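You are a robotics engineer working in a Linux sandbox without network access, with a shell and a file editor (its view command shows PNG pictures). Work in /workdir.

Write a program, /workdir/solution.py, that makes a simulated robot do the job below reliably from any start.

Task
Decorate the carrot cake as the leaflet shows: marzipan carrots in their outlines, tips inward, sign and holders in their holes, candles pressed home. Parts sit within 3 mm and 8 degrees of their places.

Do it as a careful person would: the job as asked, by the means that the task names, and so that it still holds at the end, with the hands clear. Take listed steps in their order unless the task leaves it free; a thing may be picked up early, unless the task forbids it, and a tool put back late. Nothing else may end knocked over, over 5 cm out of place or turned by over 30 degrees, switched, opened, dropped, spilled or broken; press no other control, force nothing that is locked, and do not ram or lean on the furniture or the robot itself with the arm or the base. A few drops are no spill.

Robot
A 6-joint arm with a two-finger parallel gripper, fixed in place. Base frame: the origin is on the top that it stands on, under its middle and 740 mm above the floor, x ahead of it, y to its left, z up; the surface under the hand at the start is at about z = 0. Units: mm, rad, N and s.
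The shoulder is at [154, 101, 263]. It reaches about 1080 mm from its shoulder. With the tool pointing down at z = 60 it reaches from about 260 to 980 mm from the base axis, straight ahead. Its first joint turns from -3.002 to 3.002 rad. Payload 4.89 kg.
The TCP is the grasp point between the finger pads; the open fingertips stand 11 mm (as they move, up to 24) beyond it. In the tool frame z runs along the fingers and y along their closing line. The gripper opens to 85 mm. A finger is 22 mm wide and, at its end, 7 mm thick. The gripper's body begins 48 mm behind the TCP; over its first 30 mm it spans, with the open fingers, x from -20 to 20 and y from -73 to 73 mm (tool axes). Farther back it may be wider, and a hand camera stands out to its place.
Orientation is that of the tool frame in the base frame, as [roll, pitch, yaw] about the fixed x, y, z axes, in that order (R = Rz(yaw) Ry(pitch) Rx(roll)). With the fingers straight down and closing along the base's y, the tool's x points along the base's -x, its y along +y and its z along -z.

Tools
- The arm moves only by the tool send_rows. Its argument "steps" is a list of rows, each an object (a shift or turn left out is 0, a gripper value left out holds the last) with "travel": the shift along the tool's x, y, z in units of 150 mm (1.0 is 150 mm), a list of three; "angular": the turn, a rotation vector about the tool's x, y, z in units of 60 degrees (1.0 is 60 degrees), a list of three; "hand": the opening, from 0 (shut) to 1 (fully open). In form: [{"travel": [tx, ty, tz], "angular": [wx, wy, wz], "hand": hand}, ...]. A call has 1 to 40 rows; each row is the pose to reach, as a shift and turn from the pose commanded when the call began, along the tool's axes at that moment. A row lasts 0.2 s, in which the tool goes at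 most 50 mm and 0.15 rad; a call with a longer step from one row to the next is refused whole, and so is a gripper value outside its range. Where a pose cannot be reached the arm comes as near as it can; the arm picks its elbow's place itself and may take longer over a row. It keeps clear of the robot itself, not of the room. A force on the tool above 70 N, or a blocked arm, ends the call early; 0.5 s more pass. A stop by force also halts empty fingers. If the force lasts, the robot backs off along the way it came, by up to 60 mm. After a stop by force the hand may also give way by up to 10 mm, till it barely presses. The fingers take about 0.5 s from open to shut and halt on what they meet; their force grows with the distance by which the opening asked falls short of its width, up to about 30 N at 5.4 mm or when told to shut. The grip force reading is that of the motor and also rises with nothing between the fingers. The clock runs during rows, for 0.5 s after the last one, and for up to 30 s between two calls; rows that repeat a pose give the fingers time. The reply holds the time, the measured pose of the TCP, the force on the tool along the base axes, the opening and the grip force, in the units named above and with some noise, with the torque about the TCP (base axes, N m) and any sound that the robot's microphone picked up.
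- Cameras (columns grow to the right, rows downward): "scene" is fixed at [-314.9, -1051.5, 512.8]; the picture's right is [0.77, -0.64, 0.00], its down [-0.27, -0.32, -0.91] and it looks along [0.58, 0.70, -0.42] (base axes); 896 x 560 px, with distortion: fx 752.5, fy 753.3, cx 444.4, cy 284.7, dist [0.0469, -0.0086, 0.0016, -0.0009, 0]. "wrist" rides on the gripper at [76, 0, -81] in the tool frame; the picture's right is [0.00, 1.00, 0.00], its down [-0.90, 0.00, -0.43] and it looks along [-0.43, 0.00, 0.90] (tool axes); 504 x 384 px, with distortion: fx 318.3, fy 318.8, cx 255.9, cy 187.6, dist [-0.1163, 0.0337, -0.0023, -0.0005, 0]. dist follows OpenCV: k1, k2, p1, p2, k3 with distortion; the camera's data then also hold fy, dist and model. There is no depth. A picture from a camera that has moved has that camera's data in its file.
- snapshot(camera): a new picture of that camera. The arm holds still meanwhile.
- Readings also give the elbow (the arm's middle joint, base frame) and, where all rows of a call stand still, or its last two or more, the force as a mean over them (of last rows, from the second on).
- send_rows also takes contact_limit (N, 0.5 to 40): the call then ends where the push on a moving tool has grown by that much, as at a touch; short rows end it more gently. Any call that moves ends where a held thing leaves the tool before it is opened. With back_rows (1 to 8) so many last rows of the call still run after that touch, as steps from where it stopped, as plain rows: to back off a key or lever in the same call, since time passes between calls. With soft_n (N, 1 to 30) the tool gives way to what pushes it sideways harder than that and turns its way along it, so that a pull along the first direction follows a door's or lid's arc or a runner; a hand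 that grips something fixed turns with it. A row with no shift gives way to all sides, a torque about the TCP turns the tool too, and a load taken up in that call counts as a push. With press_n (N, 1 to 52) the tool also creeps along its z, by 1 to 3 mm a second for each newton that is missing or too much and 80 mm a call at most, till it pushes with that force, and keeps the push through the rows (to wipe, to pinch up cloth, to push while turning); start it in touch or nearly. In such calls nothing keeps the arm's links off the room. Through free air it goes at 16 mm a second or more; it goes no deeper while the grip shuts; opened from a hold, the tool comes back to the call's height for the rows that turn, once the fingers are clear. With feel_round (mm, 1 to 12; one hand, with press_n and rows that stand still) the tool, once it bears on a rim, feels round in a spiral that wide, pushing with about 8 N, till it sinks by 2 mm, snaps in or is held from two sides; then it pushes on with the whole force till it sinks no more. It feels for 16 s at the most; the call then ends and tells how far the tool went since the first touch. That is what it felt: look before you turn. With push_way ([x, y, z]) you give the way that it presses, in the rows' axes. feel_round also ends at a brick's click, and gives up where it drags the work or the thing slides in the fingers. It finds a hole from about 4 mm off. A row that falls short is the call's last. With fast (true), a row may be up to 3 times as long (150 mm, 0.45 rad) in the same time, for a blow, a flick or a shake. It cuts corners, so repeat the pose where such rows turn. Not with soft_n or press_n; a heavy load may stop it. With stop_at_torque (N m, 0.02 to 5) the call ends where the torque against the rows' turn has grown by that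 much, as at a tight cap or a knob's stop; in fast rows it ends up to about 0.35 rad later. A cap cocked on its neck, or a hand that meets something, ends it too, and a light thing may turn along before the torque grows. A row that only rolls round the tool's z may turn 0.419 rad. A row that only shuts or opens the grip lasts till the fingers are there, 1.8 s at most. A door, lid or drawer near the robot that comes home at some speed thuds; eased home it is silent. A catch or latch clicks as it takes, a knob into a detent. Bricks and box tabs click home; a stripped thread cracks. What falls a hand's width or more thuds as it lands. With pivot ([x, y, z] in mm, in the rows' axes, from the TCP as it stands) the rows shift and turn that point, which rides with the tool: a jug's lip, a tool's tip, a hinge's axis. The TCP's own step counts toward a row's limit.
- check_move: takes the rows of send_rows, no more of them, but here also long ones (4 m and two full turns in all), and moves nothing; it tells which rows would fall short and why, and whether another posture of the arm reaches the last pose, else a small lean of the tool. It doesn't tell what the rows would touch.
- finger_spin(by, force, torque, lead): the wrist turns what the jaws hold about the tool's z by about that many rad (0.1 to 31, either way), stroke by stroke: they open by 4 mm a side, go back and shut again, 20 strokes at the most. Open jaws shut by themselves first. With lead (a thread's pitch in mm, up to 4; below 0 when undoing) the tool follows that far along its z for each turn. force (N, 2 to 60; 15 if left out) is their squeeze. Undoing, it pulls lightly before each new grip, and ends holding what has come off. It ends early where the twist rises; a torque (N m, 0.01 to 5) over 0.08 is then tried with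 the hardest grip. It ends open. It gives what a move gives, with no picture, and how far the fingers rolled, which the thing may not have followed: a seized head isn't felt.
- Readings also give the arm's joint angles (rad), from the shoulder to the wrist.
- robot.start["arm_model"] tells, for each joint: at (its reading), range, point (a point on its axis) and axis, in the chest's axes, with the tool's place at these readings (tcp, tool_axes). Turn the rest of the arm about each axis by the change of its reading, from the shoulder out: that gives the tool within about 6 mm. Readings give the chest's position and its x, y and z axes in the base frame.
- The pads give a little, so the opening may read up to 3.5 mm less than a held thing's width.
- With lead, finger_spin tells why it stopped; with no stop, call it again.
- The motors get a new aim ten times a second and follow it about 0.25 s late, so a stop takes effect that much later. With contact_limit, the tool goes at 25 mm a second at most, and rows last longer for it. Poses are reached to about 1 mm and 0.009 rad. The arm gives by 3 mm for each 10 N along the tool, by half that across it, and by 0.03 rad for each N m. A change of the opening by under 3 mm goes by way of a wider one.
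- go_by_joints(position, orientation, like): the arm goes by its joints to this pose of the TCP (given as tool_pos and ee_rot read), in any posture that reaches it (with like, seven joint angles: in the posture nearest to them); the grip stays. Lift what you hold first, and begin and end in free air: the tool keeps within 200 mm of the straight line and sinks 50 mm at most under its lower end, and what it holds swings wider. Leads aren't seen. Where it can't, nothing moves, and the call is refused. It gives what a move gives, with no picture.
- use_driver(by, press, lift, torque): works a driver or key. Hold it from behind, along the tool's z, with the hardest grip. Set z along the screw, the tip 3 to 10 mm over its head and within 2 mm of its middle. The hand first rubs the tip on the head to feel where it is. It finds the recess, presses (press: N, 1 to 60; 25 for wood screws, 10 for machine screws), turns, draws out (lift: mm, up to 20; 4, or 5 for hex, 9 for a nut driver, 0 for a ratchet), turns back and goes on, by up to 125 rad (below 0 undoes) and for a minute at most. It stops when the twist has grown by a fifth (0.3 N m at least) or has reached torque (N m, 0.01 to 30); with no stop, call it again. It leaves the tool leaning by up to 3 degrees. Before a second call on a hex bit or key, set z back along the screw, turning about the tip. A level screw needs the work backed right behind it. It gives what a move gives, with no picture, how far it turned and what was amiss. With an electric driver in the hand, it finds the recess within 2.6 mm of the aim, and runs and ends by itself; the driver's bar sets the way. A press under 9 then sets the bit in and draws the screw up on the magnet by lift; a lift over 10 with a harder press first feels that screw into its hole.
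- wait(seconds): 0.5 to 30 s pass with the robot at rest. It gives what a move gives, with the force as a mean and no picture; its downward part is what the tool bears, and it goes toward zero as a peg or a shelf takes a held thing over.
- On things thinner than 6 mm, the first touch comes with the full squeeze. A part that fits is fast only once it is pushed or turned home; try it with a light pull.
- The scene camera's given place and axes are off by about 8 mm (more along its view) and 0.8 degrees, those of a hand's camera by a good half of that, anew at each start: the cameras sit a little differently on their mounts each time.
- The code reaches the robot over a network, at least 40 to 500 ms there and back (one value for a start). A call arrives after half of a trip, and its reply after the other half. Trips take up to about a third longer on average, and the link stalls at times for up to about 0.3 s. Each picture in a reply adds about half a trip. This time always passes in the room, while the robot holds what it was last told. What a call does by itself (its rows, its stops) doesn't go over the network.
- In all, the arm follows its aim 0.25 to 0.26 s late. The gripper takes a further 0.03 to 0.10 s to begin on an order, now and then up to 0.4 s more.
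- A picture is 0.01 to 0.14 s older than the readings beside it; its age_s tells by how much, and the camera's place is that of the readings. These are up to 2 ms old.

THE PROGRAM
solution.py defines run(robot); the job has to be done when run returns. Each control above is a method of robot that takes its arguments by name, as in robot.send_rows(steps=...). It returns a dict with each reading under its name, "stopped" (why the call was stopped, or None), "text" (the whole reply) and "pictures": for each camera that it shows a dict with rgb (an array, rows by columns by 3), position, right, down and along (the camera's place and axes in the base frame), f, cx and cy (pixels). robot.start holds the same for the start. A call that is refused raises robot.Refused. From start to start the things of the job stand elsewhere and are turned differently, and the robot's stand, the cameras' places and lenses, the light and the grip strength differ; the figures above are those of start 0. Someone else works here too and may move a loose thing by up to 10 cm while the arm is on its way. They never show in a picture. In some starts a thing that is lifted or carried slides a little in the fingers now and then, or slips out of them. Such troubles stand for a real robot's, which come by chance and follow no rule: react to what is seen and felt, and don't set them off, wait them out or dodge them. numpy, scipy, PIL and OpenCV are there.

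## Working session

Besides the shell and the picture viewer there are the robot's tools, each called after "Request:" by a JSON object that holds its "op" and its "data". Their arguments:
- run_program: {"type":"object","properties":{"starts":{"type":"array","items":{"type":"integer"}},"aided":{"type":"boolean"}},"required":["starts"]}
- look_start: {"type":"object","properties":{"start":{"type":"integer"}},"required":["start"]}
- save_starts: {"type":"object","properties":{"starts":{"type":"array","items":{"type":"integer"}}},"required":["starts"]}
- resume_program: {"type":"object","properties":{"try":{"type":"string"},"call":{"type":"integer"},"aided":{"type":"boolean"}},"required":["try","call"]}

Start 0 reads:
clock: 0.0
tool_pos: [509.1, -234.8, 327.2]
ee_rot: [3.141, 0.0, -3.141]
force: [0.1, -0.3, 0.0]
ft_torque: [-0.04, 0.01, -0.01]
opening: 84.8
grasp_force: 0.1
joint angles: [-0.75, 0.035, 0.0, 1.843, 1.878, 1.571, -0.75]
elbow: [77.1, -5.7, 690.2]
chest position: [0.0, 0.2, 263.0]
chest axes: [[1.0, 0.0, 0.0], [0.0, 1.0, 0.0], [0.0, 0.0, 1.0]]
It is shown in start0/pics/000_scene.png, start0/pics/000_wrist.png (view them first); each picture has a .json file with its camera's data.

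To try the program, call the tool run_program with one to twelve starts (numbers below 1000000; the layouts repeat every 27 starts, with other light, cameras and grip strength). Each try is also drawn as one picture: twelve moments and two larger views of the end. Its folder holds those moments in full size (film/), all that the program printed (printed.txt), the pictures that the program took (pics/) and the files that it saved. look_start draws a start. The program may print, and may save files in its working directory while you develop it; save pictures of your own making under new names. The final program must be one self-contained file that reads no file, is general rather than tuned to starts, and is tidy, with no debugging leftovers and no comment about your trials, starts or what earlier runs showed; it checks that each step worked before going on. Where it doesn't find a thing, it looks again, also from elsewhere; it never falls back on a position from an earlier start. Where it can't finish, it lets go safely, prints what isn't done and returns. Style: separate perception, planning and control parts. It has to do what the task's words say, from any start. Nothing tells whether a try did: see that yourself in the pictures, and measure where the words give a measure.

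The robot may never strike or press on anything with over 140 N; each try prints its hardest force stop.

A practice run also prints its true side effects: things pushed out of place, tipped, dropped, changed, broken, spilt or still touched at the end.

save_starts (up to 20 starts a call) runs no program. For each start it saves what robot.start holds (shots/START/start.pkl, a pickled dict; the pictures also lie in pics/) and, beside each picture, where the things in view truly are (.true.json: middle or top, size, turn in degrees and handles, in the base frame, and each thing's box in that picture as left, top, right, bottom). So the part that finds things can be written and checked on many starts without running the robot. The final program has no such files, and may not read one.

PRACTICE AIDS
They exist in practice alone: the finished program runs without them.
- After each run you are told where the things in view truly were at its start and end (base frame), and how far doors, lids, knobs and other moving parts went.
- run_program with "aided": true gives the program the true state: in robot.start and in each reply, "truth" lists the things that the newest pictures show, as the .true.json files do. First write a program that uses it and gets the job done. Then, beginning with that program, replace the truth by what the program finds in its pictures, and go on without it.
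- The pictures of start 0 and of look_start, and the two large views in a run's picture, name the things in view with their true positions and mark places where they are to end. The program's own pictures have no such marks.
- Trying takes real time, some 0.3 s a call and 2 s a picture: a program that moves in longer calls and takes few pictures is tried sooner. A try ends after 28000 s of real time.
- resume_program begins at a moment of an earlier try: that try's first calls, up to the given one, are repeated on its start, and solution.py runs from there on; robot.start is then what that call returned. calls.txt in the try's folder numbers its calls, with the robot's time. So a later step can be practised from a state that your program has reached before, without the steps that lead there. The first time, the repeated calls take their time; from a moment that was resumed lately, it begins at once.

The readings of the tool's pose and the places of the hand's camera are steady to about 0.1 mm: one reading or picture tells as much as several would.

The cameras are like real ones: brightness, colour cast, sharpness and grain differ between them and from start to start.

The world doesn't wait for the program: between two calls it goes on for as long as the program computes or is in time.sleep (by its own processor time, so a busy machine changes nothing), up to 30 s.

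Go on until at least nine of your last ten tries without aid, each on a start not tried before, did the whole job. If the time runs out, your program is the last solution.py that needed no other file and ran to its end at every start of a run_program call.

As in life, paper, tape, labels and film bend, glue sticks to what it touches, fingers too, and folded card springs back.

```bash
cd /workdir; ls -laR . | head -50; cat start0/pics/*.json; nproc; python3 -V
```

```text
.:
total 16
drwxr-xr-x  4 agent agent 4096 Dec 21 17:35 .
drwxr-xr-x 22 root  root  4096 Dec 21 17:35 ..
drwxr-xr-x  2 agent agent 4096 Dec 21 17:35 pics
drwxr-xr-x  3 agent agent 4096 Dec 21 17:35 start0

./pics:
total 8
drwxr-xr-x 2 agent agent 4096 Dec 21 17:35 .
drwxr-xr-x 4 agent agent 4096 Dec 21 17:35 ..

./start0:
total 12
drwxr-xr-x 3 agent agent 4096 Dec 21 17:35 .
drwxr-xr-x 4 agent agent 4096 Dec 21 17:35 ..
drwxr-xr-x 2 agent agent 4096 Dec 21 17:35 pics

./start0/pics:
total 876
drwxr-xr-x 2 agent agent   4096 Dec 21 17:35 .
drwxr-xr-x 3 agent agent   4096 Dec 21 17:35 ..
-rw-r--r-- 1 agent agent    275 Jan  1  1970 000_scene.json
-rw-r--r-- 1 agent agent 645822 Jan  1  1970 000_scene.png
-rw-r--r-- 1 agent agent    273 Jan  1  1970 000_wrist.json
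-rw-r--r-- 1 agent agent 231823 Jan  1  1970 000_wrist.png
{"position": [-314.9, -1051.5, 512.8], "right": [0.7692, -0.639, 0.0], "down": [-0.266, -0.3203, -0.9092], "along": [0.5809, 0.6994, -0.4164], "f": 752.5, "cx": 444.4, "cy": 284.7, "fy": 753.3, "dist": [0.0469, -0.0086, 0.0016, -0.0009, 0], "model": "radial", "age_s": 0.103}{"position": [434.5, -234.1, 408.4], "right": [0.0002, 1.0, 0.0001], "down": [0.9027, -0.0003, 0.4303], "along": [0.4303, 0.0001, -0.9027], "f": 318.3, "cx": 255.9, "cy": 187.6, "fy": 318.8, "dist": [-0.1163, 0.0337, -0.0023, -0.0005, 0], "model": "radial", "age_s": 0.025}2
Python 3.13.15
```

View /workdir/start0/pics/000_scene.png

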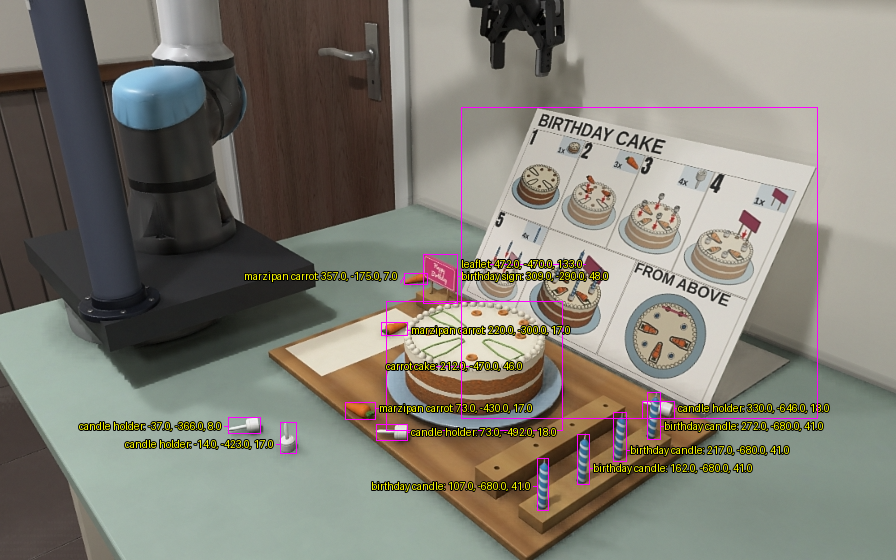

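View /workdir/start0/pics/000_wrist.png

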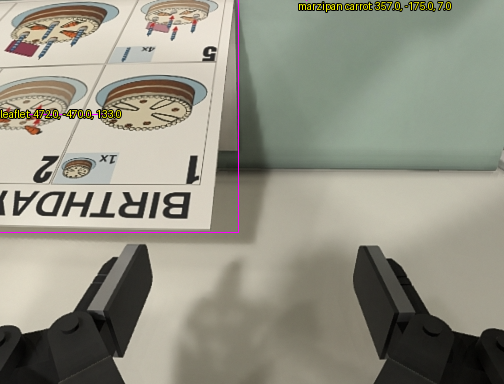

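Request:
{"op": "save_starts", "data": {"starts": [0,1,2,3,4,5,6,7,8,9,10,11,12,13]}}

```text
shots/0: start.pkl, pics/000_scene.true.json, pics/000_wrist.true.json
shots/1: start.pkl, pics/000_scene.true.json, pics/000_wrist.true.json
shots/2: start.pkl, pics/000_scene.true.json, pics/000_wrist.true.json
shots/3: start.pkl, pics/000_scene.true.json, pics/000_wrist.true.json
shots/4: start.pkl, pics/000_scene.true.json, pics/000_wrist.true.json
shots/5: start.pkl, pics/000_scene.true.json, pics/000_wrist.true.json
shots/6: start.pkl, pics/000_scene.true.json, pics/000_wrist.true.json
shots/7: start.pkl, pics/000_scene.true.json, pics/000_wrist.true.json
shots/8: start.pkl, pics/000_scene.true.json, pics/000_wrist.true.json
shots/9: start.pkl, pics/000_scene.true.json, pics/000_wrist.true.json
shots/10: start.pkl, pics/000_scene.true.json, pics/000_wrist.true.json
shots/11: start.pkl, pics/000_scene.true.json, pics/000_wrist.true.json
shots/12: start.pkl, pics/000_scene.true.json, pics/000_wrist.true.json
shots/13: start.pkl, pics/000_scene.true.json, pics/000_wrist.true.json
```

Request:
{"op": "look_start", "data": {"start": 1}}

```text
clock: 0.0
tool_pos: [436.7, -178.0, 330.3]
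ee_rot: [-3.14, 0.0, -3.14]
force: [-0.9, -1.1, -1.0]
ft_torque: [0.01, -0.01, -0.01]
opening: 85.3
grasp_force: 0.0
joint angles: [-0.77, -0.195, 0.0, 2.044, 1.85, 1.571, -0.77]
elbow: [7.4, 62.7, 680.7]
chest position: [0.1, 0.1, 262.9]
chest axes: [[1.0, 0.0004, 0.0], [-0.0004, 1.0, 0.0], [0.0, 0.0, 1.0]]
pictures: runs/002_start1/pics/000_scene.png, runs/002_start1/pics/000_wrist.png
```

Request:
{"op": "save_starts", "data": {"starts": [14,15,16,17,18,19,20,21,22,23,24,25,26]}}

```text
shots/14: start.pkl, pics/000_scene.true.json, pics/000_wrist.true.json
shots/15: start.pkl, pics/000_scene.true.json, pics/000_wrist.true.json
shots/16: start.pkl, pics/000_scene.true.json, pics/000_wrist.true.json
shots/17: start.pkl, pics/000_scene.true.json, pics/000_wrist.true.json
shots/18: start.pkl, pics/000_scene.true.json, pics/000_wrist.true.json
shots/19: start.pkl, pics/000_scene.true.json, pics/000_wrist.true.json
shots/20: start.pkl, pics/000_scene.true.json, pics/000_wrist.true.json
shots/21: start.pkl, pics/000_scene.true.json, pics/000_wrist.true.json
shots/22: start.pkl, pics/000_scene.true.json, pics/000_wrist.true.json
shots/23: start.pkl, pics/000_scene.true.json, pics/000_wrist.true.json
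shots/24: start.pkl, pics/000_scene.true.json, pics/000_wrist.true.json
shots/25: start.pkl, pics/000_scene.true.json, pics/000_wrist.true.json
shots/26: start.pkl, pics/000_scene.true.json, pics/000_wrist.true.json
```

```bash
cd /workdir; ls shots/0 shots/0/pics; cat shots/0/pics/*.true.json; python3 -c "
import pickle
d=pickle.load(open('shots/0/start.pkl','rb'))
for k,v in d.items():
    if k=='pictures':
        for c,p in v.items(): print(c,{a:(b if a!='rgb' else b.shape) for a,b in p.items()})
    else: print(k,v)
"
```

```text
shots/0:
pics
start.pkl

shots/0/pics:
000_scene.json
000_scene.png
000_scene.true.json
000_wrist.json
000_wrist.png
000_wrist.true.json
{"time_s": 0.0, "things": [{"name": "carrot cake", "centre": [212.0, -470.0, 46.0], "size": [209.0, 209.0, 72.0], "yaw": -90.0, "tilt": 0, "foot_top_z": [10.0, 82.0], "box": [386, 301, 562, 430]}, {"name": "candle holder", "centre": [-37.0, -366.0, 8.0], "size": [16.0, 16.0, 33.0], "yaw": 68.0, "tilt": 90, "foot_top_z": [-2.0, 18.0], "box": [228, 417, 260, 433]}, {"name": "candle holder", "centre": [-14.0, -423.0, 17.0], "size": [16.0, 16.0, 33.0], "yaw": 20.0, "tilt": 180, "foot_top_z": [0.0, 33.0], "box": [280, 422, 296, 453]}, {"name": "candle holder", "centre": [330.0, -646.0, 18.0], "size": [16.0, 16.0, 33.0], "yaw": 18.0, "tilt": 92, "foot_top_z": [10.0, 27.0], "box": [642, 401, 674, 418]}, {"name": "candle holder", "centre": [73.0, -492.0, 18.0], "size": [16.0, 16.0, 33.0], "yaw": 50.0, "tilt": 92, "foot_top_z": [10.0, 27.0], "box": [376, 424, 407, 440]}, {"name": "marzipan carrot", "centre": [73.0, -430.0, 17.0], "size": [44.0, 16.0, 13.0], "yaw": -79.0, "tilt": 0, "foot_top_z": [10.0, 23.0], "box": [345, 402, 375, 419]}, {"name": "marzipan carrot", "centre": [220.0, -300.0, 17.0], "size": [44.0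, 16.0, 13.0], "yaw": -173.0, "tilt": 0, "foot_top_z": [10.0, 24.0], "box": [381, 322, 407, 335]}, {"name": "marzipan carrot", "centre": [357.0, -175.0, 7.0], "size": [44.0, 16.0, 13.0], "yaw": -18.0, "tilt": 0, "foot_top_z": [0.0, 13.0], "box": [404, 273, 427, 284]}, {"name": "birthday sign", "centre": [309.0, -290.0, 48.0], "size": [70.0, 4.0, 76.0], "yaw": -90.0, "tilt": 2, "foot_top_z": [10.0, 86.0], "box": [423, 254, 457, 303]}, {"name": "birthday candle", "centre": [107.0, -680.0, 41.0], "size": [8.0, 8.0, 62.0], "yaw": 90.0, "tilt": 0, "foot_top_z": [10.0, 72.0], "box": [537, 458, 548, 510]}, {"name": "birthday candle", "centre": [162.0, -680.0, 41.0], "size": [8.0, 8.0, 62.0], "yaw": 90.0, "tilt": 0, "foot_top_z": [10.0, 72.0], "box": [577, 434, 589, 484]}, {"name": "birthday candle", "centre": [217.0, -680.0, 41.0], "size": [8.0, 8.0, 62.0], "yaw": 90.0, "tilt": 0, "foot_top_z": [10.0, 72.0], "box": [613, 412, 626, 461]}, {"name": "birthday candle", "centre": [272.0, -680.0, 41.0], "size": [8.0, 8.0, 62.0], "yaw": 90.0, "tilt": 0, "foot_top_z": [10.0, 72.0], "box": [647, 392, 660, 439]}, {"name": "leaflet", "centre": [472.0, -470.0, 133.0], "size": [420.0, 193.0, 265.0], "yaw": -90.0, "tilt": 0, "foot_top_z": [0.0, 265.0], "box": [461, 107, 817, 418]}]}{"time_s": 0.0, "things": [{"name": "carrot cake", "centre": [212.0, -470.0, 46.0], "size": [209.0, 209.0, 72.0], "yaw": -90.0, "tilt": 0, "foot_top_z": [10.0, 82.0]}, {"name": "candle holder", "centre": [-37.0, -366.0, 8.0], "size": [16.0, 16.0, 33.0], "yaw": 68.0, "tilt": 90, "foot_top_z": [-2.0, 18.0]}, {"name": "candle holder", "centre": [-14.0, -423.0, 17.0], "size": [16.0, 16.0, 33.0], "yaw": 20.0, "tilt": 180, "foot_top_z": [0.0, 33.0]}, {"name": "candle holder", "centre": [330.0, -646.0, 18.0], "size": [16.0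, 16.0, 33.0], "yaw": 18.0, "tilt": 92, "foot_top_z": [10.0, 27.0]}, {"name": "candle holder", "centre": [73.0, -492.0, 18.0], "size": [16.0, 16.0, 33.0], "yaw": 50.0, "tilt": 92, "foot_top_z": [10.0, 27.0]}, {"name": "marzipan carrot", "centre": [73.0, -430.0, 17.0], "size": [44.0, 16.0, 13.0], "yaw": -79.0, "tilt": 0, "foot_top_z": [10.0, 23.0]}, {"name": "marzipan carrot", "centre": [220.0, -300.0, 17.0], "size": [44.0, 16.0, 13.0], "yaw": -173.0, "tilt": 0, "foot_top_z": [10.0, 24.0]}, {"name": "marzipan carrot", "centre": [357.0, -175.0, 7.0], "size": [44.0, 16.0, 13.0], "yaw": -18.0, "tilt": 0, "foot_top_z": [0.0, 13.0], "box": [298, -23, 315, -4]}, {"name": "birthday sign", "centre": [309.0, -290.0, 48.0], "size": [70.0, 4.0, 76.0], "yaw": -90.0, "tilt": 2, "foot_top_z": [10.0, 86.0]}, {"name": "birthday candle", "centre": [107.0, -680.0, 41.0], "size": [8.0, 8.0, 62.0], "yaw": 90.0, "tilt": 0, "foot_top_z": [10.0, 72.0]}, {"name": "birthday candle", "centre": [162.0, -680.0, 41.0], "size": [8.0, 8.0, 62.0], "yaw": 90.0, "tilt": 0, "foot_top_z": [10.0, 72.0]}, {"name": "birthday candle", "centre": [217.0, -680.0, 41.0], "size": [8.0, 8.0, 62.0], "yaw": 90.0, "tilt": 0, "foot_top_z": [10.0, 72.0]}, {"name": "birthday candle", "centre": [272.0, -680.0, 41.0], "size": [8.0, 8.0, 62.0], "yaw": 90.0, "tilt": 0, "foot_top_z": [10.0, 72.0]}, {"name": "leaflet", "centre": [472.0, -470.0, 133.0], "size": [420.0, 193.0, 265.0], "yaw": -90.0, "tilt": 0, "foot_top_z": [0.0, 265.0], "box": [-13, -8, 238, 232]}]}stopped None
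text clock: 0.0
tool_pos: [509.1, -234.8, 327.2]
ee_rot: [3.141, 0.0, -3.141]
force: [0.1, -0.3, 0.0]
ft_torque: [-0.04, 0.01, -0.01]
opening: 84.8
grasp_force: 0.1
joint angles: [-0.75, 0.035, 0.0, 1.843, 1.878, 1.571, -0.75]
elbow: [77.1, -5.7, 690.2]
chest position: [0.0, 0.2, 263.0]
chest axes: [[1.0, 0.0, 0.0], [0.0, 1.0, 0.0], [0.0, 0.0, 1.0]]
clock 0.0
tool_pos [509.1, -234.8, 327.2]
ee_rot [3.141, 0.0, -3.141]
force [0.1, -0.3, 0.0]
ft_torque [-0.04, 0.01, -0.01]
opening 84.8
grasp_force 0.1
joint angles [-0.75, 0.035, 0.0, 1.843, 1.878, 1.571, -0.75]
elbow [77.1, -5.7, 690.2]
chest position [0.0, 0.2, 263.0]
chest axes [[1.0, 0.0, 0.0], [0.0, 1.0, 0.0], [0.0, 0.0, 1.0]]
scene {'position': array([ -314.9, -1051.5,   512.8]), 'right': array([ 0.7692, -0.639 ,  0.    ]), 'down': array([-0.266 , -0.3203, -0.9092]), 'along': array([ 0.5809,  0.6994, -0.4164]), 'f': 752.5, 'cx': 444.4, 'cy': 284.7, 'fy': 753.3, 'dist': array([ 0.0469, -0.0086,  0.0016, -0.0009,  0.    ]), 'model': 'radial', 'age_s': 0.103, 'rgb': (560, 896, 3)}
wrist {'position': array([ 434.5, -234.1,  408.4]), 'right': array([2.e-04, 1.e+00, 1.e-04]), 'down': array([ 9.027e-01, -3.000e-04,  4.303e-01]), 'along': array([ 4.303e-01,  1.000e-04, -9.027e-01]), 'f': 318.3, 'cx': 255.9, 'cy': 187.6, 'fy': 318.8, 'dist': array([-0.1163,  0.0337, -0.0023, -0.0005,  0.    ]), 'model': 'radial', 'age_s': 0.025, 'rgb': (384, 504, 3)}
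arm_model {'at': [-0.74979, 0.03526, 0.0, 1.8422, 1.87745, 1.5708, -0.74979], 'range': [[-2.96706, 2.96706], [-1.65806, 1.95477], [0.0, 0.0], [0.03491, 2.86234], [-1.15192, 4.76475], [-2.96706, 2.96706], [-3.05433, 3.05433]], 'point': [[60.0, 0.0, 0.0], [154.0, 101.0, 0.0], [154.0, 101.0, 0.0], [75.7, -5.1, 424.8], [349.2, -259.8, 306.4], [435.8, -166.8, 306.4], [509.0, -235.0, 206.4]], 'axis': [[0.0, 0.0, 1.0], [0.6815, 0.7318, 0.0], [0.0, 0.0, 0.0], [0.6815, 0.7318, 0.0], [-0.6815, -0.7318, 0.0], [-0.7318, 0.6815, 0.0001], [0.0, 0.0001, -1.0]], 'slides': [False, False, False, False, False, False, False], 'tcp': [509.0, -235.0, 64.3], 'tool_axes': [[-1.0, 0.0, 0.0], [0.0, 1.0, 0.0001], [0.0, 0.0001, -1.0]]}
```

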